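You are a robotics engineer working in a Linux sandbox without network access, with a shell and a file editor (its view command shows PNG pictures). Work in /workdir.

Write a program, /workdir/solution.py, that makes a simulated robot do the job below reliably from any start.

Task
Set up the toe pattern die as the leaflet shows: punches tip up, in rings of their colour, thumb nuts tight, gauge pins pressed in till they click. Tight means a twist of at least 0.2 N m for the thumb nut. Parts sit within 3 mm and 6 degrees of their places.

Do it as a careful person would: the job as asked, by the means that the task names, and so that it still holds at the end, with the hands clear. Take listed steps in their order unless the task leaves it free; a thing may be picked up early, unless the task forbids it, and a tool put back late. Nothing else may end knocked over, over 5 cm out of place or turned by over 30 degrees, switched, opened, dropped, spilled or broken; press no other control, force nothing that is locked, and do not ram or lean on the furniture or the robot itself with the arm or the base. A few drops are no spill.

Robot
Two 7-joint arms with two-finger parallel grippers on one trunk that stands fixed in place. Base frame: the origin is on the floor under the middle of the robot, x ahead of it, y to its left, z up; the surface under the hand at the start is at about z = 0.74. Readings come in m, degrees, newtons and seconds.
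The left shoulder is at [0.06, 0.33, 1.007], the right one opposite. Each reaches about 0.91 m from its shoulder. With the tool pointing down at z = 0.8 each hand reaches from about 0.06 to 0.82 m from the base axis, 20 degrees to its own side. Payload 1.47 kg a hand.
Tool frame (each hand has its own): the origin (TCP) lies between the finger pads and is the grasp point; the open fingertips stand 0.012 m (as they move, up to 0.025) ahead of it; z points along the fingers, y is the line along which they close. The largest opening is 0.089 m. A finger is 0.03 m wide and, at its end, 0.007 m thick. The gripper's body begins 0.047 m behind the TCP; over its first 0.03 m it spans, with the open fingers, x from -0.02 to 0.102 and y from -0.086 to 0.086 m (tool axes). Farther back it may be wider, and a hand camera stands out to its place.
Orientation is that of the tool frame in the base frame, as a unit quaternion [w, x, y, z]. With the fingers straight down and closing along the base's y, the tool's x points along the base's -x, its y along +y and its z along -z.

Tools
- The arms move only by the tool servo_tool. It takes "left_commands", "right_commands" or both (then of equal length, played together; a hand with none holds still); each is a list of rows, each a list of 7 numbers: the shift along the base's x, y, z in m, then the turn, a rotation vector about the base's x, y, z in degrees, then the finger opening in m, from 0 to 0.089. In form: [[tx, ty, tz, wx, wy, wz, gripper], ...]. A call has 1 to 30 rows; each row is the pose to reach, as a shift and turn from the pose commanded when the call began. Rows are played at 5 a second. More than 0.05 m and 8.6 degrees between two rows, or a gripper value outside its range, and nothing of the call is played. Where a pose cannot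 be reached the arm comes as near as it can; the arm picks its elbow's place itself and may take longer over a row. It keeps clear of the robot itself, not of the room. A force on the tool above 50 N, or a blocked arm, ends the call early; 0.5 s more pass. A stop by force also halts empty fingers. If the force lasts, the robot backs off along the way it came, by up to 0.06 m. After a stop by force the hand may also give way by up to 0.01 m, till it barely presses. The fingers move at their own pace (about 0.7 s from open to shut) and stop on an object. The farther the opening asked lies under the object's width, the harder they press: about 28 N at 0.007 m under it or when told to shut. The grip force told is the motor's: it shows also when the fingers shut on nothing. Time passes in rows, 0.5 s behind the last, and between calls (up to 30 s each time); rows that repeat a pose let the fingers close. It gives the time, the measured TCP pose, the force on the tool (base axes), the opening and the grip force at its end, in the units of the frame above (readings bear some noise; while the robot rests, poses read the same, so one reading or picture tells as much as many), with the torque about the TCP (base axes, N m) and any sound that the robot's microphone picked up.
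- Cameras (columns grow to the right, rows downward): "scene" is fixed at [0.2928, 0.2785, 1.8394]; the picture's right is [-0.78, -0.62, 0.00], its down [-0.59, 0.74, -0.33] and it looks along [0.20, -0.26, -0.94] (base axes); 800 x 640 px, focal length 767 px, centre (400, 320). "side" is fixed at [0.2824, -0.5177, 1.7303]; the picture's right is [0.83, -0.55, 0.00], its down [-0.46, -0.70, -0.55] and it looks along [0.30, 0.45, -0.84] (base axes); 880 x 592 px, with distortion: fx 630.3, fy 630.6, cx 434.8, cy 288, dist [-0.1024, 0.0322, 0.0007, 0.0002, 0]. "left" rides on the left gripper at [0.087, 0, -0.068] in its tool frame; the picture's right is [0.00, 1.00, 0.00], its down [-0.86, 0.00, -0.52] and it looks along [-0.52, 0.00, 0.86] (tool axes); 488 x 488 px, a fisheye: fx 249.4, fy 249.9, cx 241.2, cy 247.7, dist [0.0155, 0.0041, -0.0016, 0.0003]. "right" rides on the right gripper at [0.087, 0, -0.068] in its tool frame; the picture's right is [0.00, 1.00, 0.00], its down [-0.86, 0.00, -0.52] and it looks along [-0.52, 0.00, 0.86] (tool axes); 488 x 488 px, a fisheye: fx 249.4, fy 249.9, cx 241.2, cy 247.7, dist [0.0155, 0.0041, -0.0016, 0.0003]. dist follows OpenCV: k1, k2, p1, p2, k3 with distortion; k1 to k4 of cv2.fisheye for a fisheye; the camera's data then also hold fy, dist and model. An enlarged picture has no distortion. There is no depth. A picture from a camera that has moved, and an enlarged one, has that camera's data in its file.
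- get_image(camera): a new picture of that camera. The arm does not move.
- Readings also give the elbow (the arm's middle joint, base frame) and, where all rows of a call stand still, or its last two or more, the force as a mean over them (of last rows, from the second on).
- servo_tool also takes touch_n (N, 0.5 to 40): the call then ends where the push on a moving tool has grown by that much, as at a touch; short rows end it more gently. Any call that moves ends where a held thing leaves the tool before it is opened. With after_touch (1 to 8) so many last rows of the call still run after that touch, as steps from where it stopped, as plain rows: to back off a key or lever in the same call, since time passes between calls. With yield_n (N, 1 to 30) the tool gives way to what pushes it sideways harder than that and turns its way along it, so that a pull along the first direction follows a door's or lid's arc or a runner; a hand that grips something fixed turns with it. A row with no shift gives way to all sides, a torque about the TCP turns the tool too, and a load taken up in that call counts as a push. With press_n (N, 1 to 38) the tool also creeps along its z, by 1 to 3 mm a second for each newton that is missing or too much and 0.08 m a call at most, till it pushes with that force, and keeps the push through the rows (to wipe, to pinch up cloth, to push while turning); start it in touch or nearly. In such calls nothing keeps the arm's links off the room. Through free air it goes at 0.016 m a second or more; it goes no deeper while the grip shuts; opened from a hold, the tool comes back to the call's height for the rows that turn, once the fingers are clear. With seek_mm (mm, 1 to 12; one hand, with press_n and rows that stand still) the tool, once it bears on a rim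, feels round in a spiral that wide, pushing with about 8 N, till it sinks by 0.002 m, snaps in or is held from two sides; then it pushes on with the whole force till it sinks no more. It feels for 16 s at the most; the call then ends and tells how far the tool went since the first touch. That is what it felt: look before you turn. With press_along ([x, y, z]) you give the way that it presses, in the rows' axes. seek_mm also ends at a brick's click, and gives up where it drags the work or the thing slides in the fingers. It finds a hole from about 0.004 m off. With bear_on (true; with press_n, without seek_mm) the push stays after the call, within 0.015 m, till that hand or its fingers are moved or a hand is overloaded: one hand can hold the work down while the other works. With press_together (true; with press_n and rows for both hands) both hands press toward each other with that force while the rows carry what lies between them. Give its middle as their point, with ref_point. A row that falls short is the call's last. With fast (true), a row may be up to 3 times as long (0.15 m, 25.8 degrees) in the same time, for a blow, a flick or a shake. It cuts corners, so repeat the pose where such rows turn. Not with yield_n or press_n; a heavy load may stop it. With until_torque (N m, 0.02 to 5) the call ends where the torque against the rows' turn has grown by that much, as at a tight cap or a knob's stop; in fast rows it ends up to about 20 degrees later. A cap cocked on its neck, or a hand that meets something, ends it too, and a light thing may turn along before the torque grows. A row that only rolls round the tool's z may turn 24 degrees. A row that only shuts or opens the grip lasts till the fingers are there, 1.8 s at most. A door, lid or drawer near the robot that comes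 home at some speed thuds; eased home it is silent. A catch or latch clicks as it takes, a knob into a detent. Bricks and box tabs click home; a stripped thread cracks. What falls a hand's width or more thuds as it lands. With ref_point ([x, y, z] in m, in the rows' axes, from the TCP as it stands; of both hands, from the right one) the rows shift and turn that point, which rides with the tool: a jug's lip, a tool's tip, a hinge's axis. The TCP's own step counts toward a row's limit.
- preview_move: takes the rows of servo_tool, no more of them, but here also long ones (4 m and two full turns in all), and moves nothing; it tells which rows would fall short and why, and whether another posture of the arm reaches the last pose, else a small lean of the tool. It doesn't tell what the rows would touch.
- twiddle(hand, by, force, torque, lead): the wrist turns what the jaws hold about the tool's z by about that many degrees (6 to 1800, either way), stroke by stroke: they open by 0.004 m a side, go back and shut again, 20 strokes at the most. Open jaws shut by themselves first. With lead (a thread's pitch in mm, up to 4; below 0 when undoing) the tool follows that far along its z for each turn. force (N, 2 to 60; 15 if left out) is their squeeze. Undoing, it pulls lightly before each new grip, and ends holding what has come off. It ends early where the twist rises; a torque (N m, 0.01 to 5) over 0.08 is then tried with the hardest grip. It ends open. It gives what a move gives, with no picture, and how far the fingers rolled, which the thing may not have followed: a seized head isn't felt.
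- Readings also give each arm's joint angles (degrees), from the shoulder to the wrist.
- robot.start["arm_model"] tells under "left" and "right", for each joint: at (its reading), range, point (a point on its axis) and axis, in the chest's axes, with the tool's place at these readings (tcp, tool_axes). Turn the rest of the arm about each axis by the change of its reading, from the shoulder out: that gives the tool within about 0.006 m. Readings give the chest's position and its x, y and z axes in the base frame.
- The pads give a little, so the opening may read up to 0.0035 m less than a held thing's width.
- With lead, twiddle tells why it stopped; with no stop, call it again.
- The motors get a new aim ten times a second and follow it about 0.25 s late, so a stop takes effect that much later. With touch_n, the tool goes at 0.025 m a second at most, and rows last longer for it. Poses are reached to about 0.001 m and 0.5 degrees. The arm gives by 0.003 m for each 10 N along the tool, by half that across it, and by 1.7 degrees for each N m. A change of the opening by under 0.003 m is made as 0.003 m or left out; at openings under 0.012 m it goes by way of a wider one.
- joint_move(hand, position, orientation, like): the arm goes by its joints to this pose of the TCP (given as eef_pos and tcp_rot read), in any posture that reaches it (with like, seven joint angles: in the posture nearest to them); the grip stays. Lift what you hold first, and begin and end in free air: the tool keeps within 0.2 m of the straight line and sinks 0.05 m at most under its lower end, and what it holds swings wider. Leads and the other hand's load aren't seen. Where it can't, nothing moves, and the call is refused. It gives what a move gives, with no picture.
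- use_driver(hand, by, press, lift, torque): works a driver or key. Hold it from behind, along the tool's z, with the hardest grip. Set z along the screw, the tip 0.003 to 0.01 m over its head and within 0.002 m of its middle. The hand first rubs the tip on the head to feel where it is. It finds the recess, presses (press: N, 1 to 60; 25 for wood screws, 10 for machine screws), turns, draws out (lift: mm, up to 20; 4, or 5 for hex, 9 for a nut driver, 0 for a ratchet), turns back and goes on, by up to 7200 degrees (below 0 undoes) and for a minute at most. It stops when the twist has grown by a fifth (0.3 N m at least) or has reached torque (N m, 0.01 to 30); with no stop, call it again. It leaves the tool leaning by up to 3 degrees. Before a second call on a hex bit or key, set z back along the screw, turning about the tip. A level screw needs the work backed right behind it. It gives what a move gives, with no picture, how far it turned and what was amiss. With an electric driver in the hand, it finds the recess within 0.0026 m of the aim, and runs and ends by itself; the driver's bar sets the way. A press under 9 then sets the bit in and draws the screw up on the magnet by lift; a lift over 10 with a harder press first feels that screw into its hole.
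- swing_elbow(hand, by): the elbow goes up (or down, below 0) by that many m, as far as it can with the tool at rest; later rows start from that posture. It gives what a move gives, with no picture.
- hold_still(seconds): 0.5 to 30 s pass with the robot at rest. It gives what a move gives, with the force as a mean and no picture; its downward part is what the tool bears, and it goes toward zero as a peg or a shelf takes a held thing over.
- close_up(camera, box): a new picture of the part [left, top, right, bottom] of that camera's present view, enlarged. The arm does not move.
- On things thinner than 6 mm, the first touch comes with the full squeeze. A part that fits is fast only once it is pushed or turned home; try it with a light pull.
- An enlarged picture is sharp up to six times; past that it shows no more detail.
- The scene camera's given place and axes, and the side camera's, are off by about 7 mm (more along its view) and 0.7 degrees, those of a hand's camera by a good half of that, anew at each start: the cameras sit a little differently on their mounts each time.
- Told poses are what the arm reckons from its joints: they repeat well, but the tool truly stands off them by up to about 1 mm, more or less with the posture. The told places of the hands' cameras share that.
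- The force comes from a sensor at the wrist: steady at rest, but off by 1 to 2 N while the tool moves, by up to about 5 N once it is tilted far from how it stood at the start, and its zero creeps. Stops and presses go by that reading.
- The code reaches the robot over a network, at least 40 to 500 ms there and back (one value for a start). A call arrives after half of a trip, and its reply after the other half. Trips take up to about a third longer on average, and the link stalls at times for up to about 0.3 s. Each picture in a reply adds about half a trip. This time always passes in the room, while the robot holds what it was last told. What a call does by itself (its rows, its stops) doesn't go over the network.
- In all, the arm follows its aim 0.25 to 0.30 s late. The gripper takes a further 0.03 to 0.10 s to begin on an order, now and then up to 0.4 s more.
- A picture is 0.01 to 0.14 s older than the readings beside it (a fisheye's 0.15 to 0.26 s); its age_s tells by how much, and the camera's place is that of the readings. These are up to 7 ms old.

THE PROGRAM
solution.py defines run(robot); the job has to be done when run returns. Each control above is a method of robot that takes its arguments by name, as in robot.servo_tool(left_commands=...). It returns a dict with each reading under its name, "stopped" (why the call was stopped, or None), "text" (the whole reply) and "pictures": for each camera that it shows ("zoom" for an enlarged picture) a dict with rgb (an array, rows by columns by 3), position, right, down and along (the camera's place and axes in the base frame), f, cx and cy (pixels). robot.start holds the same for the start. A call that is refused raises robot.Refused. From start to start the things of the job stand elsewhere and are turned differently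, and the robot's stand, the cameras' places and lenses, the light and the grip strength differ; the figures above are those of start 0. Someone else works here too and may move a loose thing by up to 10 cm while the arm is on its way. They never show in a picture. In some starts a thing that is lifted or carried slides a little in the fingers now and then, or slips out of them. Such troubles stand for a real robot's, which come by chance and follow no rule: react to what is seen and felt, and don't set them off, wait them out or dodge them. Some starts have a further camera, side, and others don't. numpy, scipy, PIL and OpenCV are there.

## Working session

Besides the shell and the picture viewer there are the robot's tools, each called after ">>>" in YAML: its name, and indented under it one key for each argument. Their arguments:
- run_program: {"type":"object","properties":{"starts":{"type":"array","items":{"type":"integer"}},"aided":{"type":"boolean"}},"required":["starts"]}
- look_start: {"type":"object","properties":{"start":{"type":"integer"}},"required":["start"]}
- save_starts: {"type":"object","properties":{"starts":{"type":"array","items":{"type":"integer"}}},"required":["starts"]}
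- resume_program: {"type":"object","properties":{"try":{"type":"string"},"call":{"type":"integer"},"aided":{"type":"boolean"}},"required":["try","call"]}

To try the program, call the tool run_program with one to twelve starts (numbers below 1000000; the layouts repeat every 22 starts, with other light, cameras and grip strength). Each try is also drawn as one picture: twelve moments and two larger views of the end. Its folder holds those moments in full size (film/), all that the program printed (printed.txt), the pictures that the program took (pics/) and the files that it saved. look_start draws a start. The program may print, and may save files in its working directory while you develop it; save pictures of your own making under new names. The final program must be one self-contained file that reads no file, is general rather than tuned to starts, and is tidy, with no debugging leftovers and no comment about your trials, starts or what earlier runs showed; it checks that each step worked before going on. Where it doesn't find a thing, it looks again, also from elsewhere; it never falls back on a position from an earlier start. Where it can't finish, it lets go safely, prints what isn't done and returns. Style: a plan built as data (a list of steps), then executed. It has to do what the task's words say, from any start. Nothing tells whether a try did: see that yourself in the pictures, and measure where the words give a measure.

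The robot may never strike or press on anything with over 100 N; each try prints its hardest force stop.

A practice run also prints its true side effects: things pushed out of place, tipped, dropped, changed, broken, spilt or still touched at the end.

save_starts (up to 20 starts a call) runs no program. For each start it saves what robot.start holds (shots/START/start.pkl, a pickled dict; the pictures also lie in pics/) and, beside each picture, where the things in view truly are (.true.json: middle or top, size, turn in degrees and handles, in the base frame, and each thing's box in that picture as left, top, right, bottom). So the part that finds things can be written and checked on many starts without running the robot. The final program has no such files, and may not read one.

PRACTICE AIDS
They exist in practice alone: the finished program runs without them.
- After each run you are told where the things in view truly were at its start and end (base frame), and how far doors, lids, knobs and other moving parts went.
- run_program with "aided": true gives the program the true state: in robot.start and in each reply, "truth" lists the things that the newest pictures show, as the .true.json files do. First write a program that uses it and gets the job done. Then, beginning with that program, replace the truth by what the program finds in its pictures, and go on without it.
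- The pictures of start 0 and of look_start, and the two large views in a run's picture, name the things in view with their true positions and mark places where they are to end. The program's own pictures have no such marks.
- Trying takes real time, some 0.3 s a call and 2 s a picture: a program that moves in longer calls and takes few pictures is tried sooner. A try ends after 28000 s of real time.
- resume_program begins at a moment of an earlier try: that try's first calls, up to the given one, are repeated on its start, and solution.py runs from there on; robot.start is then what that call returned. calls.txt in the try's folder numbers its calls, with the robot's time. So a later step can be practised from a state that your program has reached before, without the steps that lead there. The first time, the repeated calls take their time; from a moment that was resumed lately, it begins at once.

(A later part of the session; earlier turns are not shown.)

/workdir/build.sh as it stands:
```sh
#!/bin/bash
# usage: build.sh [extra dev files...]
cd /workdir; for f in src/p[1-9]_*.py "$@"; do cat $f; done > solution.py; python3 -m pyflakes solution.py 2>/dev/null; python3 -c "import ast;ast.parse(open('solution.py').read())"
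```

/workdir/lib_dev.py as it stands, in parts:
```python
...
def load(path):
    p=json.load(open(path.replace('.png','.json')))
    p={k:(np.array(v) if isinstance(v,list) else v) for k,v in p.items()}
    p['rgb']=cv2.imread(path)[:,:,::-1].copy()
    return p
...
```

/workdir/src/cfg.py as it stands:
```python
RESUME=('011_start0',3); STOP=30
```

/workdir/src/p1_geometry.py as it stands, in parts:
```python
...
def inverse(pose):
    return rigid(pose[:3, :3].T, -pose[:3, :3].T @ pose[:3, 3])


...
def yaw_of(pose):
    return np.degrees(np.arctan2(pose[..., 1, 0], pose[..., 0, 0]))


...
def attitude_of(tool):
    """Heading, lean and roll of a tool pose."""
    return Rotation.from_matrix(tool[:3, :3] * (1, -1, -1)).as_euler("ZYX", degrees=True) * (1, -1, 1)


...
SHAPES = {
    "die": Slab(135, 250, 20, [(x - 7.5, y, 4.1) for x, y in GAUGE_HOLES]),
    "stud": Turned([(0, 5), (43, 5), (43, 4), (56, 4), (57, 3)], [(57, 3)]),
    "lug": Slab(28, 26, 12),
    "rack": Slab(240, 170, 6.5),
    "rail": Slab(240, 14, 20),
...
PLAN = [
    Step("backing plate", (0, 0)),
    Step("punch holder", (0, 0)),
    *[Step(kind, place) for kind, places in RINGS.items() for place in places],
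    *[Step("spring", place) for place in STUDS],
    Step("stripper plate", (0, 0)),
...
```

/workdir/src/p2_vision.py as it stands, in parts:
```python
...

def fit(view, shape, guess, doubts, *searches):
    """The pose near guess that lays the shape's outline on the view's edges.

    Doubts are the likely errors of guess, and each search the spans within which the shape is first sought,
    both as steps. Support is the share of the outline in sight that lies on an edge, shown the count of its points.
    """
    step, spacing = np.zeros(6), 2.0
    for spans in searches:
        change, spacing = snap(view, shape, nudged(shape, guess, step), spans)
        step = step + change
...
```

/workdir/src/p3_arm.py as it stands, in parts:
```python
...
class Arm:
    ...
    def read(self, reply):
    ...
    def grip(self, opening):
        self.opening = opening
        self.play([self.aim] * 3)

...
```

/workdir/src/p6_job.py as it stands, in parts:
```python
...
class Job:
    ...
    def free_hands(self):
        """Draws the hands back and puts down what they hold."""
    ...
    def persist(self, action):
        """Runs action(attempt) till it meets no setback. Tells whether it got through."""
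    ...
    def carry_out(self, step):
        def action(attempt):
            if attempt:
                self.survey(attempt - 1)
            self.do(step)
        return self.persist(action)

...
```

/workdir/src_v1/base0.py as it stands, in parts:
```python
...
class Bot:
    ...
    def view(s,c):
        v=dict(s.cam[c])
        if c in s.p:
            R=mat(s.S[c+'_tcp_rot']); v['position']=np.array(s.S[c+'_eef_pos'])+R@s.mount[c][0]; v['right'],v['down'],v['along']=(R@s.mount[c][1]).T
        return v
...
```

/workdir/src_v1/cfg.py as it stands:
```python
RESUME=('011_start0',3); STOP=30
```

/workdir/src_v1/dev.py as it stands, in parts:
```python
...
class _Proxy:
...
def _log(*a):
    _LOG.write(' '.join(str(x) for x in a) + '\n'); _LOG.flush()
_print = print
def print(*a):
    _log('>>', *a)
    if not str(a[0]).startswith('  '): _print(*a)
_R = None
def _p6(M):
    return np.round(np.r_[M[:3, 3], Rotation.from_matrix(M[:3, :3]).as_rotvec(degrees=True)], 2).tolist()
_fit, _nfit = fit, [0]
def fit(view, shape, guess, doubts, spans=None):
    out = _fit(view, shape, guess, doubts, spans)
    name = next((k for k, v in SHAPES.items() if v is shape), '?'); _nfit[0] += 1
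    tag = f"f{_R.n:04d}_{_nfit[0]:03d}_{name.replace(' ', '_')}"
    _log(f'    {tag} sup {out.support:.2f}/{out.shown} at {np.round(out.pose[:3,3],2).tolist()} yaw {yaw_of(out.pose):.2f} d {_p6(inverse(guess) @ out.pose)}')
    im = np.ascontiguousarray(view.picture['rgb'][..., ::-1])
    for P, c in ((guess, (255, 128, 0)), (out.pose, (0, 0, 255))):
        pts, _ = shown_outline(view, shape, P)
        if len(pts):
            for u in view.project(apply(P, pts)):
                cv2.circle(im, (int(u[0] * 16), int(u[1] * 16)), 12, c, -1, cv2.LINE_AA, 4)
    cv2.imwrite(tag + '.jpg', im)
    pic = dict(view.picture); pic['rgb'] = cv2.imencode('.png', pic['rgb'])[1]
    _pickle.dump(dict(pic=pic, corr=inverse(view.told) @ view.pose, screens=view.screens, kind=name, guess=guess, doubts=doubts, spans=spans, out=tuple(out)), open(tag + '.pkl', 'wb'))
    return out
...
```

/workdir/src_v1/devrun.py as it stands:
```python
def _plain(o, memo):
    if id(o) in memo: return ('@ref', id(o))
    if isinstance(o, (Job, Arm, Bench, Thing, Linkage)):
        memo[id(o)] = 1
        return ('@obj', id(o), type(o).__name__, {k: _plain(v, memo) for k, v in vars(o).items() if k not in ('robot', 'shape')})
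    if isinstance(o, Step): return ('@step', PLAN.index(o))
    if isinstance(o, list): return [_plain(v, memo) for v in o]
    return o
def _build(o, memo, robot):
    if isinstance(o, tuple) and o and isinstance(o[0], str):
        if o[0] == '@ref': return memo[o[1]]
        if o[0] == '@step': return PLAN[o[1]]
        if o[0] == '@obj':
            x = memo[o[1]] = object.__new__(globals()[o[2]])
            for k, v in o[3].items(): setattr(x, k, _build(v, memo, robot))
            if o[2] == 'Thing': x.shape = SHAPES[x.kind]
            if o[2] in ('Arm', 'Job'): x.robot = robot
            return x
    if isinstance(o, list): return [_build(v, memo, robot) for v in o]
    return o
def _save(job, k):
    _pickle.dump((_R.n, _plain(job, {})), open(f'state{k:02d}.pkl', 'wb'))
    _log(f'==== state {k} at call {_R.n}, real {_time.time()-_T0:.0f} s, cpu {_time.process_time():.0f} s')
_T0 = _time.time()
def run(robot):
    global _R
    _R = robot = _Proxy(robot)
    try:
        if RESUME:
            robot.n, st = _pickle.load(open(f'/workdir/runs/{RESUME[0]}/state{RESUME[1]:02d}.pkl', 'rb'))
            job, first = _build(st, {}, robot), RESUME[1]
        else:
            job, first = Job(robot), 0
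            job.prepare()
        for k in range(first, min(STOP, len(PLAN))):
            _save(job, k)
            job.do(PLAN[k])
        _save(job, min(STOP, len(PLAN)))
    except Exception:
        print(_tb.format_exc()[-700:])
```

View /workdir/start0/pics/000_scene.png

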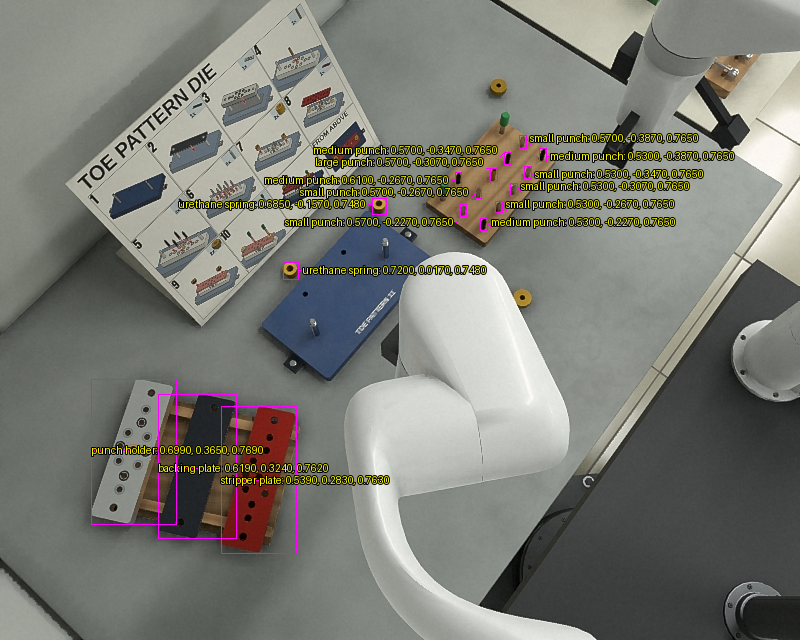

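```bash
cd /workdir && python3 - <<'E'
import re
s=open('src/dev.py').read()
s=s.replace("def fit(view, shape, guess, doubts, spans=None):\n    out = _fit(view, shape, guess, doubts, spans)","def fit(view, shape, guess, doubts, *searches):\n    out = _fit(view, shape, guess, doubts, *searches)")
s=s.replace("doubts=doubts, spans=spans, out","doubts=doubts, searches=searches, out")
s=s.replace("    if not str(a[0]).startswith('  '): _print(*a)","    _print(f'#{_R.n}', *a)")
s=s.replace("""    cv2.imwrite(tag + '.jpg', im)
    pic = dict(view.picture); pic['rgb'] = cv2.imencode('.png', pic['rgb'])[1]
""","""    cv2.imwrite(tag + '.jpg', im, [cv2.IMWRITE_JPEG_QUALITY, 85])
    pic = dict(view.picture); pic['rgb'] = cv2.imencode('.jpg', np.ascontiguousarray(pic['rgb']), [cv2.IMWRITE_JPEG_QUALITY, 97, cv2.IMWRITE_JPEG_SAMPLING_FACTOR, cv2.IMWRITE_JPEG_SAMPLING_FACTOR_444])[1]
""")
s+='''
_choose = choose_move
def choose_move(bench, arms, things, goal):
    t = _time.process_time()
    g, p = _choose(bench, arms, things, goal)
    _log(f'  -- choose {g.thing.kind} at {np.round(g.thing.pose[:3,3],1).tolist()} {g.arm.side} att {np.round(attitude_of(g.thing.pose @ g.grip.tool)).tolist()} cost {g.cost:.1f} {"" if p is goal else "STOPOVER " + str(np.round(p.poses[0][:3,3]).tolist())} cpu {_time.process_time()-t:.1f}')
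    return g, p
_setting = Job.let_down
def _let_down(self, arm, goal, target, drop):
    _log(f'  -- let_down target {np.round(target[:3,3],2).tolist()} drop {drop:.1f} att {np.round(attitude_of(target @ inverse(arm.hold)),1).tolist()} hold {_p6(arm.hold)}')
    return _setting(self, arm, goal, target, drop)
Job.let_down = _let_down
_survey = Job.survey
def _survey2(self, attempt):
    try:
        return _survey(self, attempt)
    finally:
        for t in self.bench.things:
            _log(f'      {t.kind} {np.round(t.pose[:3,3],1).tolist()} yaw {yaw_of(t.pose):.1f} {"placed" if t.step else ""}')
Job.survey = _survey2
'''
open('src/dev.py','w').write(s)
s=open('src/devrun.py').read()
s=s.replace("if k not in ('robot', 'shape')}","if k != 'robot'}").replace("            if o[2] == 'Thing': x.shape = SHAPES[x.kind]\n","")
s=s[:s.index("def run(robot):")]+'''def run(robot):
    global _R
    _R = robot = _Proxy(robot)
    try:
        if RESUME:
            robot.n, st = _pickle.load(open(f'/workdir/runs/{RESUME[0]}/state{RESUME[1]:02d}.pkl', 'rb'))
            job, k = _build(st, {}, robot), RESUME[1]
        else:
            job, k = Job(robot), 0
            if not (job.persist(job.find_die) and job.persist(job.survey)):
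                return
        while k < min(STOP, len(PLAN)):
            _save(job, k)
            if not job.carry_out(PLAN[k]):
                job.persist(lambda _: job.free_hands())
                break
            k += 1
        _save(job, k)
        if k >= len(PLAN) or k < STOP:
            job.persist(job.withdraw)
        print('DONE' if k == len(PLAN) else f'ENDED at step {k}', f't={robot.t:.0f}')
    except Exception:
        print(_tb.format_exc()[-700:])
'''
open('src/devrun.py','w').write(s)
open('src/cfg.py','w').write("RESUME=None; STOP=30\n")
E
cat tmp/refit.py; cat mont.py; ./build.sh src/dev.py src/devrun.py src/cfg.py; df -h /workdir | tail -1; du -sh runs; cat tmp/o1.txt tmp/o2.txt
```

```text
import sys,pickle,glob; sys.path.insert(0,'.')
from lib_dev import *
exec(open('src/p1_geometry.py').read()+open('src/p2_vision.py').read())
def loadfit(f):
    d=pickle.load(open(f,'rb')); p=dict(d['pic']); p['rgb']=cv2.imdecode(p['rgb'],1)
    d['view']=View(p,d['corr'],d['screens']); return d
def p6(M): return np.round(np.r_[M[:3, 3], Rotation.from_matrix(M[:3, :3]).as_rotvec(degrees=True)], 2)
def overlay(view,shape,poses,k=3,crop=True,gain=1.0):
    im=np.clip(cv2.resize(view.picture['rgb'][...,::-1],None,fx=k,fy=k,interpolation=cv2.INTER_CUBIC)*gain,0,255).astype(np.uint8)
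    for P,c in zip(poses,((0,0,255),(255,128,0),(0,255,0))):
        pts,_=shown_outline(view,shape,P)
        for u in (view.project(apply(P,pts))+0.5)*k-0.5: cv2.circle(im,(int(u[0]*16),int(u[1]*16)),14,c,-1,cv2.LINE_AA,4)
    if crop:
        u=view.project(apply(poses[0],box_points(shape.low,shape.high,50)))*k
        lo=np.maximum(u.min(0)-15,0).astype(int); hi=(u.max(0)+15).astype(int); im=im[lo[1]:hi[1],lo[0]:hi[0]].copy()
    return im
import sys,glob; from lib_dev import *
d=sys.argv[1]; fs=[]
for pat in sys.argv[4:]: fs+=sorted(glob.glob(f'runs/{d}*/{pat}*.jpg') if '/' not in d else glob.glob(f'{d}/{pat}*.jpg'))
montage(fs,'tmp/a.png',int(sys.argv[2]),float(sys.argv[3])); print(len(fs))
/dev/vda        252G  2.0G   80G   3% /
290M	runs
11 baL11/9 puL11/3 laR15/0 meR19/0 meR11/0 meR19/0 meR11/0 smR23/0(21) smR11/0 smR19/0 smR15/11 smR15/6 smR7/6 spL0/0 spR7/0 stL11/0 thR47/0(30)>> thL0/0 [l0] th--NONE[[902.0, -195.0]] [r3] gaR31/0 [l13] gaR23/0 [l20] 9s
17 baL31/9(27) puL31/3(24) laR11/0 meR15/0 meR4/0 meR15/0 meR7/0 smR19/0 smR4/6 smR15/0 smR19/0 smR11/0 smR4/6 spR23/3(20) sp--NONE[[815.0, 18.0]] stL31/0(22) thL11/0 [l3] thR4/0 [r1] gaR27/0 [l20] gaR19/0 [r18] 16s
1 baL11/9 pu--NONE[[776.0, 267.0]] laR0/0 meR0/0 meR0/0 meR0/0 meR0/0 smR0/0 smR0/0 smR0/6 smR0/0 smR0/0 smR0/6 spR4/0 spR0/0 stL11/0 thR4/0 [l0] thL19/0 [r0] gaR11/0 [r11] gaR2/0 [r3] 12s
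3 baL0/6 pu--NONE[[842.0, 391.0]] laR2/0 meL0/0 meR0/0 meR7/0 meR0/0 smL0/0 smR0/0 smR7/0 smR2/0 smL0/6 smR0/6 spR11/0 spR0/0 stL0/0 thR11/0 [l0] thR23/0 [r0] gaR19/0 [l2] gaR7/0 [r9] 12s
5 baL0/6 puL0/0 laR0/0 meR2/0 meR0/0 meR2/0 meR0/0 smR4/0 smR0/0 smR2/6 smR0/0 smR0/0 smR0/6 spR7/0 sp--NONE[[851.0, -249.0]] stL0/0 thR7/0 [l0] thR23/0 [r0] gaR11/0 [l6] gaR4/0 [r5] 20s
7 baL19/9 puL19/3 laR0/0 meR0/0 meR0/0 meR0/0 meR0/0 smR0/0 smR0/0 smR0/6 smR0/6 smR0/0 smR0/6 spR4/0 spR4/0 stL19/0 thR0/0 [r0] thR15/0 [r0] gaR2/0 [r0] gaR0/0 [r0] 17s
0 baL0/6 puL0/0 laR0/0 meR0/0 meR0/0 meR0/0 meR0/0 smR0/0 smR0/0 smR0/6 smR0/0 smR0/0 smR0/6 spR0/0 spL15/3 stL0/0 thR0/0 [l0] thR0/0 [r0] gaR4/0 [l0] gaR0/0 [r0] 14s
2 baL0/6 puL0/0 laR2/0 meL0/0 meR0/0 meR7/0 meR0/0 smL0/0 smR0/0 smR7/0 smR2/0 smR2/0 smR0/6 spL0/0 spL4/0 stL0/0 thR15/0 [l0] thR0/0 [l0] gaR19/0 [l0] gaR7/0 [l0] 13s
4 baL0/6 puL0/0 laR0/0 meR0/0 meR0/0 meR0/0 meR0/0 smR0/0 smR0/0 smR0/6 smR0/0 smR0/0 smR0/6 spR0/0 spR0/0 stL0/0 thR0/0 [l0] thR0/0 [r0] gaR0/0 [r0] gaR0/0 [r0] 13s
6 baL7/9 puL7/3 laR0/0 meR0/0 meR0/0 meR0/0 meR0/0 smR0/0 smR0/0 smR0/6 smR0/0 smR0/0 smR0/6 spR0/0 spR0/0 stL7/0 thR0/0 [r0] thR7/0 [r0] gaR0/0 [r0] gaR0/0 [r0] 12s
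8 baL0/6 puL0/0 laR0/0 meR0/0 meR0/0 meR0/0 meR0/0 smR0/0 smR0/0 smR0/6 smR0/0 smR0/0 smR0/6 spR4/0 spR55/0(35)>> spR0/0 stL0/0 thR0/0 [l0] thR0/0 [r0] gaR0/0 [r0] gaR0/0 [r0] 33s
10 baL0/6 puL0/0 laR4/0 meR7/0 meR0/0 meR7/0 meR0/0 smR19/0 smR0/0 smR11/0 smR7/0 smR4/0 smR0/6 spR15/3 spL15/3 stL0/0 thR15/0 [l0] thR15/0 [r0] gaR19/0 [l5] gaR11/0 [r11] 9s
18 baL0/6 puL0/0 laR4/0 meR7/0 meR0/0 meR7/0 meR0/0 smR11/0 smR0/0 smR11/0 smR4/0 smR4/0 smR0/6 spL0/0 spR0/0 stL0/0 thR15/0 [l0] thR11/0 [r0] gaR19/0 [l6] gaR11/0 [r10] 9s
15 baL0/6 puL0/0 laR0/0 meR2/0 meR0/0 meR2/0 meR0/0 smR7/0 smR0/0 smR4/0 smR0/0 smR0/0 smR0/6 spR51/0(32)>> spL0/0 sp--NONE[[756.0, -124.0]] stL0/0 thR7/0 [l0] thR11/0 [r0] gaR11/0 [l8] gaR4/0 [r5] 33s
16 baL19/9(20) puL19/3 laR0/0 meR0/0 meR0/0 meR0/0 meR0/0 smR0/0 smR0/0 smR0/6 smR0/0 smR0/0 smR0/6 spR4/0 spR15/3 stL19/0 thR0/0 [r0] th--NONE[[890.0, -345.0]] [r0] gaR4/0 [r6] gaR0/0 [r0] 16s
21 baL0/6 pu--NONE[[813.0, 320.0]] laR0/0 meR0/0 meR0/0 meR0/0 meR0/0 smR0/0 smR0/0 smR0/6 smR0/0 smR0/0 smR0/6 spR0/0 spR31/3(24) stL0/0 thR0/0 [l0] thR0/0 [r0] gaR4/0 [l0] gaR0/0 [r0] 13s
13 baL0/6 puL15/3(22) laR0/0 meL0/0 meR0/0 meR7/0 meR0/0 smL0/0 smR0/0 smR7/0 smR0/0 smR2/0 smR0/6 spL0/0 spR0/0 stL0/0 thL4/0 [l0] thR0/0 [l0] gaR19/0 [l0] gaR7/0 [l0] 11s
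9 baL0/6 puL0/0 laR0/0 meR0/0 meR0/0 meR0/0 meR0/0 smR0/0 smR0/0 smR0/6 smR0/0 smR0/0 smR0/6 spL0/0 spR0/0 stL0/0 thR4/0 [l0] thR11/0 [r0] gaR7/0 [l0] gaR0/0 [r0] 12s
12 baL11/9 puL11/3 laR0/0 meR0/0 meR0/0 meR0/0 meR0/0 smR0/0 smR0/0 smR0/6 smR0/0 smR0/0 smR0/6 spR2/0 spR11/0 stL11/0 thL0/0 [l0] thR11/0 [r0] gaR11/0 [r10] gaR2/0 [r1] 12s
14 baL0/6 puL0/0 laR0/0 meR0/0 meR0/0 meR0/0 meR0/0 smR0/0 smR0/0 smR0/6 smR0/0 smR0/0 smR0/6 spL0/0 spR0/0 stL0/0 thL0/0 [l0] thR0/0 [r0] gaR7/0 [l0] gaR0/0 [r0] 11s
19 baL11/9 puL11/3 laR0/0 meR0/0 meR0/0 meR0/0 meR0/0 smR0/0 smR0/0 smR0/6 smR0/0 smR0/0 smR0/6 spL0/0 spR15/3 stL11/0 thL0/0 [l0] thR0/0 [r0] gaR11/0 [r11] gaR2/0 [r3] 12s
20 baL0/6 puL0/0 laR0/0 meR0/0 meR0/0 meR0/0 meR0/0 smR0/0 smR0/0 smR0/6 smR0/0 smR0/0 smR0/6 spL0/0 spR11/0 stL0/0 thR0/0 [l0] thR19/0 [r0] gaR4/0 [l0] gaR0/0 [r0] 17s
```

```bash
cd /workdir && echo "RESUME=None; STOP=4" > src/cfg.py && ./build.sh src/dev.py src/devrun.py src/cfg.py
```

```text
(no output)
```

>>> run_program:
  starts: [0,7]

```text
start 0: the program ran to its end; ended at 238 s after 99 calls; force stops 0; side effects: none; picture: runs/016_start0/film.png
truly, at the start (base frame, m): backing plate middle [0.619, 0.324, 0.762], turned -63.0 degrees; punch holder middle [0.699, 0.365, 0.769], turned -63.0 degrees; stripper plate middle [0.539, 0.283, 0.763], turned -63.0 degrees; large punch middle [0.57, -0.307, 0.765], turned -90.0 degrees; medium punch middle [0.53, -0.227, 0.765], turned -90.0 degrees; medium punch middle [0.57, -0.347, 0.765], turned -90.0 degrees; medium punch middle [0.61, -0.267, 0.765], turned -90.0 degrees; medium punch middle [0.53, -0.387, 0.765], turned -90.0 degrees; small punch middle [0.53, -0.267, 0.765], turned -90.0 degrees; small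 punch middle [0.53, -0.307, 0.765], turned -90.0 degrees; small punch middle [0.53, -0.347, 0.765], turned -90.0 degrees; small punch middle [0.57, -0.227, 0.765], turned -90.0 degrees; small punch middle [0.57, -0.267, 0.765], turned -90.0 degrees; small punch middle [0.57, -0.387, 0.765], turned -90.0 degrees; urethane spring middle [0.72, 0.017, 0.748], turned 61.0 degrees; urethane spring middle [0.685, -0.157, 0.748], turned 120.0 degrees
truly, at the end (base frame, m): backing plate middle [0.617, -0.01, 0.762], turned -90.0 degrees; punch holder middle [0.618, -0.011, 0.773], turned -90.0 degrees; stripper plate middle [0.539, 0.283, 0.763], turned -63.0 degrees; large punch middle [0.618, -0.01, 0.784], turned -60.0 degrees; medium punch middle [0.636, -0.01, 0.784], turned -71.0 degrees; medium punch middle [0.57, -0.347, 0.765], turned -90.0 degrees; medium punch middle [0.61, -0.266, 0.765], turned -90.0 degrees; medium punch middle [0.53, -0.387, 0.765], turned -90.0 degrees; small punch middle [0.53, -0.267, 0.765], turned -90.0 degrees; small punch middle [0.53, -0.307, 0.765], turned -90.0 degrees; small punch middle [0.53, -0.347, 0.765], turned -90.0 degrees; small punch middle [0.57, -0.227, 0.765], turned -90.0 degrees; small punch middle [0.57, -0.267, 0.765], turned -90.0 degrees; small punch middle [0.57, -0.387, 0.765], turned -90.0 degrees; urethane spring middle [0.72, 0.017, 0.748], turned 61.0 degrees; urethane spring middle [0.685, -0.157, 0.748], turned 120.0 degrees
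#99 ENDED at step 4 t=237

start 7: the program ran to its end; ended at 248 s after 132 calls; force stops 0; side effects: none; picture: runs/016_start7/film.png
truly, at the start (base frame, m): backing plate middle [0.558, 0.167, 0.762], turned -79.0 degrees; punch holder middle [0.647, 0.184, 0.769], turned -79.0 degrees; stripper plate middle [0.47, 0.15, 0.763], turned -79.0 degrees; large punch middle [0.607, -0.387, 0.765], turned -94.0 degrees; medium punch middle [0.573, -0.305, 0.765], turned -94.0 degrees; medium punch middle [0.605, -0.427, 0.765], turned -94.0 degrees; medium punch middle [0.65, -0.35, 0.765], turned -94.0 degrees; medium punch middle [0.562, -0.464, 0.765], turned -94.0 degrees; small punch middle [0.57, -0.345, 0.765], turned -94.0 degrees; small punch middle [0.567, -0.384, 0.765], turned -94.0 degrees; small punch middle [0.565, -0.424, 0.765], turned -94.0 degrees; small punch middle [0.613, -0.307, 0.765], turned -94.0 degrees; small punch middle [0.61, -0.347, 0.765], turned -94.0 degrees; small punch middle [0.602, -0.467, 0.765], turned -94.0 degrees; urethane spring middle [0.758, -0.161, 0.748], turned 161.0 degrees; urethane spring middle [0.777, -0.32, 0.748], turned 54.0 degrees
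truly, at the end (base frame, m): backing plate middle [0.667, -0.11, 0.762], turned -90.0 degrees; punch holder middle [0.667, -0.11, 0.773], turned -90.0 degrees; stripper plate middle [0.47, 0.15, 0.763], turned -79.0 degrees; large punch middle [0.667, -0.11, 0.784], turned -75.0 degrees; medium punch middle [0.573, -0.305, 0.765], turned -94.0 degrees; medium punch middle [0.605, -0.427, 0.765], turned -94.0 degrees; medium punch middle [0.65, -0.35, 0.765], turned -94.0 degrees; medium punch middle [0.686, -0.11, 0.784], turned -59.0 degrees; small punch middle [0.57, -0.345, 0.765], turned -94.0 degrees; small punch middle [0.567, -0.384, 0.765], turned -94.0 degrees; small punch middle [0.565, -0.424, 0.765], turned -94.0 degrees; small punch middle [0.613, -0.307, 0.765], turned -94.0 degrees; small punch middle [0.61, -0.347, 0.765], turned -94.0 degrees; small punch middle [0.602, -0.467, 0.765], turned -94.0 degrees; urethane spring middle [0.758, -0.161, 0.748], turned 161.0 degrees; urethane spring middle [0.777, -0.32, 0.748], turned 54.0 degrees
#71 Setback: the block is not where it was
#85 Setback: the block is not where it was
#132 ENDED at step 4 t=248
```

```bash
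cd /workdir && cut -c1-230 runs/016_start7/log.txt | grep -v "aim err" | head -190
```

```text
  #1 t2 joint l 0 {'hand': 'left', 'position': [0.3906, 0.0282, 1.0882], 'orientation': [9.846911277814267e-33, 1.6081226496766366e-16, 1.0, 6.123233995736766e-17], 'like': [-1.056578454780882, -7.915825534667555, 40.0684169043353
  #2 t6 servo l 20  p[460.5, 191.2, 1054.7] g88.8 F[-0.2, 0.0, -1.0] j[-18, -26, 26, 130, 30, 62, -58] ey0.28 
  #3 t9 servo l 11  p[489.6, 260.4, 1039.4] g88.8 F[-1.0, 0.9, 0.6] j[-35, -39, 41, 142, 33, 41, -14] ey0.21 
  #4 t14 servo r 20  p[445.3, -334.1, 1054.2] g88.8 F[0.2, -0.4, 0.2] j[-33, -34, 34, 133, 1, 62, 51] ey-0.23 
  #5 t17 servo r 11  p[459.9, -329.9, 1039.6] g88.8 F[0.3, -0.2, 0.2] j[-8, -37, 7, 149, 8, 38, -6] ey-0.30 
  #6 get_image {'camera': 'left'}
  #7 get_image {'camera': 'right'}
    f0007_001_die sup 0.83/188 at [670.31, -105.78, 733.36] yaw -0.12 d [4.31, 8.22, -6.64, -0.63, 0.69, -0.11]
    f0007_002_die sup 0.27/188 at [669.41, -69.64, 739.06] yaw -0.02 d [-1.84, 14.26, -0.94, 0.07, 0.18, 4.98]
    f0007_003_die sup 0.30/188 at [669.42, -134.28, 738.87] yaw 0.01 d [3.42, 9.72, -1.13, -0.04, 0.18, 0.01]
  #8 t21 servo r 7  p[459.8, -425.6, 1040.1] g88.8 F[0.4, -0.2, 0.4] j[-11, -34, -4, 146, 8, 38, -21] ey-0.31 
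  #9 t27 servo l 25  p[617.6, -81.9, 925.7] g88.8 F[0.1, 0.2, 0.2] j[21, 59, 41, 41, -35, 87, -88] ey0.20 
  #10 close_up {'camera': 'left', 'box': [41, 53, 345, 339]}
    f0010_004_die sup 0.97/188 at [668.29, -108.78, 740.68] yaw 0.36 d [-2.02, -3.0, 0.68, 0.04, -0.01, 0.48]
  #11 t32 servo l 17  p[617.7, -81.5, 925.5] g88.8 F[0.1, 0.1, -0.1] j[26, 56, 27, 41, -22, 85, 8] ey0.19 
  #12 close_up {'camera': 'left', 'box': [59, 30, 409, 292]}
    f0012_005_die sup 0.98/188 at [673.96, -115.7, 740.32] yaw 0.31 d [3.66, -9.91, 0.32, 0.18, 0.07, 0.43]
  #13 t36 servo l 17  p[617.8, -81.5, 924.6] g88.8 F[0.2, 0.1, 0.0] j[30, 54, 15, 43, -12, 83, 105] ey0.18 
  #14 close_up {'camera': 'left', 'box': [137, 30, 399, 331]}
    f0014_006_die sup 0.99/188 at [679.75, -108.4, 740.42] yaw 0.32 d [9.45, -2.6, 0.42, 0.11, 0.12, 0.44]
  #15 t41 servo l 20  p[557.4, -81.8, 935.0] g88.8 F[-0.6, 0.4, -0.5] j[9, 26, 35, 99, -25, 40, 21] ey0.27 
  #16 close_up {'camera': 'left', 'box': [57, 30, 360, 301]}
    f0016_007_die sup 0.99/188 at [673.45, -115.26, 741.56] yaw 0.32 d [3.16, -9.48, 1.56, 0.07, -0.02, 0.44]
  #17 t45 servo l 11  p[490.4, 160.2, 1040.3] g88.8 F[-0.7, 1.1, 0.6] j[-5, -25, 28, 137, 0, 37, 23] ey0.30 
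  #18 t49 servo r 18  p[653.6, -110.4, 925.1] g88.8 F[0.2, -0.4, 0.1] j[-2, 38, 32, 75, -20, 71, 111] ey-0.31 
  #19 close_up {'camera': 'right', 'box': [124, 30, 354, 325]}
    f0019_008_die sup 0.60/188 at [677.55, -100.0, 733.81] yaw -0.44 d [3.76, 10.06, -6.19, 1.65, 0.08, -0.33]
  #20 t54 servo r 17  p[653.9, -110.1, 924.8] g88.8 F[0.5, 0.3, 0.3] j[-10, 43, 48, 74, -32, 75, 17] ey-0.33 
  #21 close_up {'camera': 'right', 'box': [86, 45, 418, 300]}
    f0021_009_die sup 0.98/188 at [665.34, -108.82, 731.53] yaw -0.25 d [-8.43, 1.22, -8.47, 0.17, 0.41, -0.14]
  #22 t58 servo r 17  p[654.3, -109.6, 925.3] g88.8 F[0.6, -0.2, 0.1] j[-17, 51, 63, 73, -45, 80, -76] ey-0.36 
  #23 close_up {'camera': 'right', 'box': [125, 30, 414, 337]}
    f0023_010_die sup 0.72/188 at [674.82, -118.32, 733.41] yaw 0.51 d [1.07, -8.26, -6.59, 0.82, -0.31, 0.62]
  #24 t64 servo r 20  p[594.0, -110.3, 935.5] g88.8 F[0.3, -0.4, 0.1] j[-33, 19, 59, 115, -29, 37, 22] ey-0.36 
  #25 close_up {'camera': 'right', 'box': [108, 62, 411, 304]}
    f0025_011_die sup 0.68/188 at [666.47, -107.7, 736.71] yaw -0.10 d [-7.3, 2.35, -3.29, 0.58, 0.4, 0.01]
  #26 t68 servo r 13  p[460.4, -429.3, 1040.2] g88.8 F[0.3, -0.3, 0.3] j[-45, -36, 24, 144, 35, 46, -42] ey-0.22 
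  #27 get_image {'camera': 'left'}
  #28 get_image {'camera': 'right'}
    f0028_012_leaflet sup 1.00/73 at [836.45, -109.82, 740.01] yaw -0.15 d [17.03, -0.68, 0.01, -0.01, -0.08, -0.15]
    f0028_013_leaflet sup 0.78/60 at [842.18, -85.03, 740.04] yaw -0.36 d [22.76, 24.11, 0.04, -0.18, -0.59, -0.37]
    f0028_014_block sup 0.78/144 at [611.92, -384.16, 738.4] yaw -3.53 d [1.92, 0.01, -1.6, 0.07, 0.19, 1.47]
    f0028_015_block sup 0.60/144 at [613.63, -362.12, 735.78] yaw -3.80 d [2.33, -7.95, -4.22, -0.05, 0.17, 1.2]
    f0028_016_block sup 0.60/144 at [610.52, -407.27, 736.88] yaw -3.48 d [3.92, 7.09, -3.12, -0.11, 0.29, 1.52]
    f0028_017_stripper_plate sup 0.97/336 at [469.41, 151.21, 759.94] yaw 10.66 d [-0.72, -0.67, -0.06, -0.05, 0.02, 0.66]
    f0028_018_stripper_plate sup 0.38/336 at [472.79, 132.7, 759.9] yaw 10.71 d [-1.3, 11.09, -0.1, 0.02, 0.01, 0.71]
    f0028_019_stripper_plate sup 0.38/336 at [465.66, 170.45, 759.72] yaw 10.61 d [-0.37, -11.66, -0.28, -0.02, 0.02, 0.61]
    f0028_020_stripper_plate sup 0.41/336 at [466.92, 150.75, 741.85] yaw 11.15 d [0.69, -1.39, 1.85, 0.01, 0.03, 1.15]
    f0028_021_stripper_plate sup 0.24/336 at [467.85, 133.74, 740.28] yaw 10.52 d [-2.05, 12.29, 0.28, 0.03, 0.0, 0.52]
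    f0028_022_stripper_plate sup 0.22/336 at [460.84, 169.58, 739.79] yaw 10.50 d [-3.3, -12.03, -0.21, -0.04, -0.01, 0.5]
    f0028_023_backing_plate sup 0.89/160 at [558.15, 168.07, 758.84] yaw 10.79 d [-0.19, -1.93, -1.16, -0.02, -0.02, 0.79]
    f0028_024_backing_plate sup 0.53/160 at [562.06, 147.29, 759.32] yaw 10.73 d [-0.65, 7.52, -0.68, -0.01, 0.01, 0.73]
    f0028_025_backing_plate sup 0.53/160 at [554.99, 184.78, 758.71] yaw 10.79 d [0.3, -15.5, -1.29, -0.0, 0.0, 0.79]
    f0028_026_backing_plate sup 0.48/160 at [557.82, 172.46, 741.12] yaw 10.81 d [-1.37, 4.77, 1.12, 0.04, -0.01, 0.81]
    f0028_027_backing_plate sup 0.41/160 at [563.68, 152.23, 740.47] yaw 10.67 d [0.19, 14.41, 0.47, 0.02, 0.01, 0.67]
    f0028_028_backing_plate sup 0.35/160 at [556.18, 185.74, 742.29] yaw 9.96 d [0.02, -12.45, 2.29, 0.01, 0.01, -0.04]
    f0028_029_punch_holder sup 0.56/512 at [646.36, 184.63, 760.18] yaw 10.69 d [0.47, 0.56, 0.18, 0.01, 0.04, 0.69]
    f0028_030_punch_holder sup 0.17/512 at [467.52, -682.96, 760.27] yaw -90.33 d [0.96, 5.52, 0.27, -0.02, -0.0, -0.33]
    f0028_031_punch_holder sup 0.15/512 at [500.68, -683.38, 759.99] yaw -90.01 d [1.38, 8.68, -0.01, -0.01, 0.0, -0.01]
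    f0028_032_punch_holder sup 0.31/512 at [654.68, 186.27, 739.58] yaw 10.67 d [2.68, -0.19, -0.42, -0.01, -0.03, 0.67]
    f0028_033_punch_holder sup 0.17/512 at [460.87, -696.12, 740.17] yaw -90.31 d [0.12, 6.87, 0.17, -0.01, -0.0, -0.31]
    f0028_034_punch_holder sup 0.15/512 at [532.14, -696.85, 740.12] yaw -89.99 d [0.85, 4.14, 0.12, 0.0, 0.01, 0.01]
  #29 close_up {'camera': 'right', 'box': [118, 86, 158, 126]}
    f0029_035_spring sup 0.21/118 at [754.96, -241.57, 740.14] yaw 0.00 d [-5.04, 0.43, 0.14, -0.01, -0.18, -0.0]
    f0029_036_thumb_nut sup 0.36/121 at [763.02, -239.69, 740.47] yaw -0.00 d [3.02, 2.31, 0.47, 0.16, -0.34, -0.0]
  #30 close_up {'camera': 'right', 'box': [155, 76, 195, 116]}
    f0030_037_spring sup 0.96/118 at [780.01, -316.49, 740.44] yaw -0.00 d [6.01, -2.49, 0.44, 0.46, -0.34, -0.0]
    f0030_038_thumb_nut sup 0.22/120 at [776.07, -318.34, 740.05] yaw -0.00 d [2.07, -4.34, 0.05, 0.05, -0.06, -0.0]
  #31 close_up {'camera': 'right', 'box': [80, 94, 120, 134]}
    f0031_039_spring sup 0.93/109 at [761.19, -156.08, 740.85] yaw -0.00 d [5.19, 1.92, 0.85, 0.64, -0.53, -0.0]
    f0031_040_thumb_nut sup 0.16/103 at [757.28, -156.74, 739.94] yaw -0.00 d [1.28, 1.26, -0.06, 0.06, -0.03, 0.0]
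  #32 close_up {'camera': 'right', 'box': [229, 88, 269, 128]}
    f0032_041_spring sup 0.26/118 at [733.21, -449.7, 740.1] yaw 0.00 d [-8.79, -1.7, 0.1, 0.06, 0.04, -0.0]
    f0032_042_thumb_nut sup 0.53/112 at [741.85, -449.23, 740.1] yaw -0.00 d [-0.15, -1.23, 0.1, 0.02, -0.17, -0.0]
  #33 t84 servo r 9  p[617.2, -384.2, 890.2] g88.8 F[0.3, -0.4, 0.2] j[-43, 28, 44, 101, -22, 60, 13] ey-0.42 
  #34 close_up {'camera': 'right', 'box': [76, 143, 392, 321]}
    f0034_043_block sup 0.88/144 at [606.91, -386.7, 737.44] yaw -3.82 d [-4.84, -2.85, -2.56, 0.29, -0.35, -0.29]
    f0034_044_medium_punch sup 0.86/129 at [564.66, -462.66, 744.7] yaw -3.82 d [2.91, 1.4, -0.3, 0.53, -0.58, 0.0]
    f0034_045_small_punch sup 0.81/139 at [567.18, -423.49, 744.77] yaw -3.82 d [2.82, 0.64, -0.23, 0.65, -0.14, -0.0]
    f0034_046_small_punch sup 0.69/134 at [569.77, -384.61, 744.81] yaw -3.82 d [2.81, -0.39, -0.19, 0.21, -0.69, 0.0]
    f0034_047_small_punch sup 0.80/137 at [572.18, -345.33, 744.8] yaw -3.82 d [2.6, -1.03, -0.2, 0.15, -1.09, -0.0]
    f0034_048_medium_punch sup 0.91/129 at [574.26, -305.83, 744.76] yaw -3.82 d [2.04, -1.48, -0.24, -0.02, -0.88, 0.0]
    f0034_049_small_punch sup 0.70/139 at [603.6, -465.46, 744.81] yaw -3.82 d [1.95, 1.2, -0.19, -0.03, -0.09, 0.0]
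    f0034_050_medium_punch sup 0.85/132 at [606.15, -426.35, 744.85] yaw -3.82 d [1.88, 0.39, -0.15, 0.57, -0.66, 0.0]
    f0034_051_large_punch sup 0.79/126 at [608.63, -387.52, 744.81] yaw -3.82 d [1.78, -0.7, -0.19, -0.19, -0.38, -0.0]
    f0034_052_small_punch sup 0.64/140 at [611.65, -348.07, 744.86] yaw -3.82 d [2.16, -1.14, -0.14, 0.17, -1.14, 0.0]
    f0034_053_small_punch sup 0.61/137 at [613.94, -308.95, 744.84] yaw -3.82 d [1.84, -1.95, -0.16, -0.46, -0.75, -0.0]
    f0034_054_gauge_pin sup 0.82/108 at [641.01, -469.39, 744.59] yaw -3.82 d [-0.46, -0.23, -0.41, -0.63, 0.46, 0.0]
    f0034_055_small_punch sup 0.44/144 at [644.84, -430.38, 744.99] yaw -3.82 d [0.76, -1.05, -0.01, -0.31, -0.23, -0.0]
    f0034_056_small_punch sup 0.34/144 at [649.97, -390.06, 744.91] yaw -3.82 d [3.19, -0.48, -0.09, 0.43, -0.45, -0.0]
    f0034_057_medium_punch sup 0.89/138 at [650.33, -350.64, 744.89] yaw -3.82 d [0.92, -1.12, -0.11, -0.04, -0.71, 0.0]
    f0034_058_gauge_pin sup 0.73/108 at [651.83, -309.48, 744.58] yaw -3.82 d [-0.33, 0.05, -0.42, 1.24, 0.32, 0.0]
      die [674.4, -109.2, 740.0] yaw 0.0 
      stud [666.9, -27.2, 760.0] yaw 0.0 
      stud [666.9, -191.2, 760.0] yaw 0.0 
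      lug [666.9, -247.2, 740.0] yaw 0.0 
      lug [666.9, 28.8, 740.0] yaw 0.0 
      leaflet [836.5, -109.8, 740.0] yaw -0.1 
      block [606.9, -386.7, 740.0] yaw -3.8 
      stripper plate [469.4, 151.2, 760.0] yaw 10.7 
      backing plate [558.2, 168.1, 760.0] yaw 10.8 
      punch holder [646.4, 184.6, 760.0] yaw 10.7 
      rack [558.2, 168.1, 740.0] yaw 10.8 
      rail [545.6, 233.9, 740.0] yaw 10.8 
      rail [570.7, 102.3, 740.0] yaw 10.8 
      spring [780.0, -316.5, 740.0] yaw -0.0 
      spring [761.2, -156.1, 740.0] yaw -0.0 
      thumb nut [741.8, -449.2, 740.0] yaw -0.0 
      medium punch [561.7, -463.9, 745.0] yaw -3.8 
      small punch [564.3, -423.9, 745.0] yaw -3.8 
      small punch [567.0, -384.0, 745.0] yaw -3.8 
      small punch [569.7, -344.1, 745.0] yaw -3.8 
      medium punch [572.3, -304.2, 745.0] yaw -3.8 
      small punch [601.6, -466.5, 745.0] yaw -3.8 
      medium punch [604.2, -426.6, 745.0] yaw -3.8 
      large punch [606.9, -386.7, 745.0] yaw -3.8 
      small punch [609.6, -346.8, 745.0] yaw -3.8 
      small punch [612.2, -306.9, 745.0] yaw -3.8 
      gauge pin [641.5, -469.2, 745.0] yaw -3.8 
      small punch [644.2, -429.3, 745.0] yaw -3.8 
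      medium punch [649.5, -349.5, 745.0] yaw -3.8 
      gauge pin [652.1, -309.5, 745.0] yaw -3.8 
==== state 0 at call 34, real 80 s, cpu 18 s
  -- choose backing plate at [558.2, 168.1, 760.0] left att [-79.0, 23.0, -0.0] cost 21.5  cpu 0.1
  #35 t88 servo r 9  p[459.8, -428.9, 1040.1] g88.8 F[-0.3, -0.3, 0.6] j[-49, -37, 27, 144, 39, 47, -44] ey-0.21 
  #36 t92 servo l 15  p[557.0, 171.0, 823.6] g72.0 F[-0.2, 0.0, -0.8] j[9, 17, 3, 123, 36, 35, -96] ey0.31 
  #37 close_up {'camera': 'left', 'box': [168, 96, 327, 430]}
    f0037_059_backing_plate sup 0.89/160 at [557.93, 166.54, 759.85] yaw 10.65 d [-0.5, -1.46, -0.15, -0.02, 0.03, -0.15]
  #38 t93 servo l 1  p[556.8, 170.3, 800.1] g72.0 F[-0.3, -0.6, -1.0] j[8, 20, 4, 123, 38, 32, -98] ey0.30 
  #39 t95 servo l 6 {'touch_n': 5} p[557.5, 169.9, 778.7] g72.0 F[-0.3, -0.2, -0.9] j[8, 23, 5, 123, 39, 29, -100] ey0.30 
  #40 t97 servo l 3  p[557.3, 170.1, 778.6] g56.1 F[-0.3, -0.3, -0.7] j[7, 23, 5, 122, 39, 30, -100] ey0.30 
  #41 t98 servo l 3  p[556.6, 170.3, 800.3] g56.1 F[-0.3, -0.3, -4.4] j[8, 20, 4, 122, 37, 33, -98] ey0.30 
  #42 t99 servo l 3  p[556.8, 170.2, 873.3] g56.1 F[-0.1, -0.2, -4.3] j[8, 12, 2, 121, 31, 42, -91] ey0.31 
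  #43 t103 servo l 14  p[666.8, -105.8, 860.7] g56.1 F[-0.3, -0.2, -4.0] j[27, 57, 5, 53, 18, 59, -67] ey0.20 
  #44 close_up {'camera': 'left', 'box': [153, 66, 348, 458]}
    f0044_060_backing_plate sup 0.73/85 at [666.58, -109.42, 841.31] yaw 0.31 d [-0.12, 0.04, -0.65, -0.37, 0.55, 0.02]
  #45 close_up {'camera': 'left', 'box': [139, 102, 334, 405]}
    f0045_061_die sup 0.97/79 at [674.5, -110.41, 740.09] yaw -0.15 d [0.08, -1.26, 0.09, 0.04, 0.04, -0.15]
  -- let_down target [667.02, -110.4, 760.09] drop 9.0 att [-90.5, 22.5, 0.3] hold [-4.25, 0.1, 19.26, -114.75, 115.29, -23.12]
  #46 t105 servo l 5  p[667.2, -106.6, 840.9] g56.1 F[0.0, -0.6, -4.0] j[28, 58, 5, 54, 17, 57, -68] ey0.20 
  #47 t110 servo l 22 {'touch_n': 6} p[666.9, -107.4, 788.5] g56.1 F[-0.1, -0.3, -4.1] j[28, 62, 6, 55, 17, 51, -69] ey0.19 
  #48 t112 servo l 3  p[667.2, -107.2, 788.8] g63.6 F[0.0, -0.4, -1.1] j[28, 62, 6, 55, 17, 51, -69] ey0.19 
  #49 t113 servo l 4  p[667.1, -107.3, 834.1] g63.6 F[0.1, -0.2, -0.6] j[27, 58, 6, 54, 16, 56, -68] ey0.20 
  #50 close_up {'camera': 'left', 'box': [167, 97, 329, 425]}
    f0050_062_backing_plate sup 0.86/118 at [666.62, -110.41, 759.89] yaw -0.38 d [-0.3, -1.26, -0.11, -0.31, 0.33, -0.38]
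==== state 1 at call 50, real 102 s, cpu 19 s
  -- choose punch holder at [646.4, 184.6, 760.0] left att [-79.0, 23.0, -0.0] cost 19.0  cpu 0.1
  #51 t115 servo l 1  p[666.7, -106.4, 868.9] g63.6 F[-0.8, -0.2, -2.5] j[27, 56, 5, 52, 16, 60, -66] ey0.20 
  #52 t118 servo l 11  p[645.5, 187.9, 830.5] g71.7 F[-0.5, -0.3, -0.8] j[4, 30, 4, 102, 29, 43, -92] ey0.31 
  #53 close_up {'camera': 'left', 'box': [165, 91, 332, 437]}
    f0053_063_punch_holder sup 0.91/512 at [646.17, 183.37, 760.29] yaw 10.67 d [-0.42, -1.2, 0.29, -0.0, -0.0, -0.03]
  #54 t119 servo l 1  p[646.2, 186.8, 808.2] g71.7 F[0.0, -0.1, -1.1] j[5, 32, 2, 102, 31, 41, -94] ey0.31 
  #55 t121 servo l 6 {'touch_n': 5} p[645.8, 186.6, 785.7] g71.7 F[-0.4, 0.0, -0.7] j[5, 35, 3, 102, 32, 39, -96] ey0.31 
  #56 t123 servo l 3  p[645.8, 186.7, 785.7] g56.1 F[-0.5, -0.1, -0.8] j[5, 35, 3, 102, 32, 39, -96] ey0.31 
  #57 t124 servo l 3  p[645.0, 186.9, 807.1] g56.1 F[-0.3, -0.2, -5.6] j[5, 32, 3, 102, 31, 41, -94] ey0.31 
  #58 t126 servo l 3  p[645.5, 186.6, 872.9] g56.1 F[-0.4, -0.5, -5.8] j[5, 26, 2, 100, 28, 49, -89] ey0.31 
  #59 t129 servo l 14  p[667.2, -106.1, 866.9] g56.1 F[-0.2, -0.4, -5.5] j[26, 56, 7, 53, 16, 59, -66] ey0.20 
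  #60 close_up {'camera': 'left', 'box': [147, 58, 356, 458]}
    f0060_064_punch_holder sup 0.89/428 at [666.94, -109.47, 841.39] yaw 0.02 d [-0.24, 0.02, -0.1, 0.09, 0.03, -0.14]
  #61 close_up {'camera': 'left', 'box': [143, 106, 332, 401]}
    f0061_065_die sup 1.00/69 at [674.61, -110.25, 738.92] yaw -0.09 d [0.19, -1.1, -1.08, 0.08, -0.14, -0.09]
  -- let_down target [667.06, -110.27, 762.9] drop 3.0 att [-90.1, 23.0, 0.1] hold [-6.91, 0.23, 24.78, -114.62, 114.5, -23.37]
  #62 t132 servo l 5  p[667.6, -106.7, 845.7] g56.1 F[-0.2, -0.6, -5.7] j[26, 57, 7, 54, 16, 57, -67] ey0.20 
  #63 t137 servo l 23 {'touch_n': 6} p[667.3, -107.1, 791.1] g56.1 F[-0.3, -0.7, -5.8] j[28, 62, 5, 55, 19, 52, -70] ey0.19 
  #64 t138 servo l 3  p[667.5, -107.2, 791.7] g63.9 F[0.1, -0.3, -0.9] j[28, 62, 5, 55, 19, 52, -70] ey0.19 
  #65 t140 servo l 4  p[667.6, -106.5, 836.6] g63.9 F[-0.1, -0.4, -0.9] j[27, 58, 5, 54, 18, 56, -68] ey0.20 
  #66 close_up {'camera': 'left', 'box': [161, 87, 339, 441]}
    f0066_066_punch_holder sup 0.99/483 at [666.86, -110.47, 764.39] yaw -0.02 d [-0.07, -1.32, 0.39, -0.01, 0.09, -0.03]
==== state 2 at call 66, real 126 s, cpu 19 s
  -- choose large punch at [606.9, -386.7, 745.0] right att [-4.0, -0.0, -0.0] cost 2.9  cpu 0.1
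  #67 t142 servo l 1  p[667.2, -106.0, 869.3] g63.9 F[-0.2, 0.0, -1.1] j[27, 56, 5, 53, 17, 59, -67] ey0.20 
  #68 t144 joint l 0 {'hand': 'left', 'position': [0.6673046731238789, -0.10686817889944135, 0.8713771835688205], 'orientation': [-0.1408485279163216, -0.692571627942387, 0.6931766564684919, -0.14146503200508334], 'like': [46.3347
  #69 t149 servo l 17  p[489.8, 161.0, 1039.8] g88.8 F[-1.1, 1.3, 1.0] j[139, 43, -124, 135, 38, 45, -4] ey0.18 
  #70 t152 servo r 10  p[606.6, -386.4, 837.8] g20.4 F[0.3, -0.2, -0.2] j[-45, 31, 44, 106, -27, 53, 16] ey-0.44 
  #71 close_up {'camera': 'right', 'box': [30, 144, 444, 368]}
    f0071_067_block sup 0.42/133 at [608.89, -387.75, 739.32] yaw -2.22 d [2.05, -0.91, -0.68, -0.27, 0.22, 1.6]
>> Setback: the block is not where it was
  #72 t154 servo l 3  p[490.0, 160.6, 1040.1] g88.8 F[-1.0, 1.1, 0.6] j[139, 43, -124, 135, 38, 45, -4] ey0.18 
  #73 t155 servo r 3  p[606.6, -386.4, 837.9] g25.2 F[0.4, -0.2, -0.3] j[-45, 31, 44, 106, -27, 53, 16] ey-0.44 
  #74 t158 servo r 7  p[607.0, -387.0, 882.8] g25.2 F[0.5, -0.2, -0.3] j[-47, 28, 48, 104, -24, 58, 14] ey-0.43 
  #75 t161 servo r 9  p[460.1, -428.9, 1039.7] g88.8 F[0.3, -0.1, 0.3] j[-50, -38, 28, 144, 40, 48, -45] ey-0.20 
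  #76 get_image {'camera': 'left'}
  #77 get_image {'camera': 'right'}
    f0077_068_leaflet sup 1.00/75 at [835.79, -110.42, 740.43] yaw -0.35 d [16.37, -1.28, 0.43, -0.29, -0.29, -0.36]
    f0077_069_leaflet sup 0.81/62 at [841.97, -85.56, 740.06] yaw -0.48 d [22.55, 23.58, 0.06, -0.31, -0.89, -0.49]
    f0077_070_block sup 0.75/144 at [611.93, -384.37, 738.49] yaw -3.56 d [3.94, -0.02, -1.51, 0.05, 0.11, 1.44]
    f0077_071_block sup 0.57/144 at [613.5, -360.87, 736.51] yaw -3.66 d [2.1, -6.71, -3.49, 0.09, 0.25, 1.34]
    f0077_072_block sup 0.60/144 at [610.67, -406.73, 735.96] yaw -3.46 d [4.02, 7.65, -4.04, -0.14, 0.24, 1.54]
    f0077_073_stripper_plate sup 0.96/336 at [469.16, 150.9, 759.75] yaw 10.60 d [-0.67, 1.04, -0.25, -0.06, 0.03, 0.6]
    f0077_074_stripper_plate sup 0.35/336 at [465.46, 170.36, 759.85] yaw 10.47 d [-0.24, -9.74, -0.15, 0.0, 0.01, 0.47]
```

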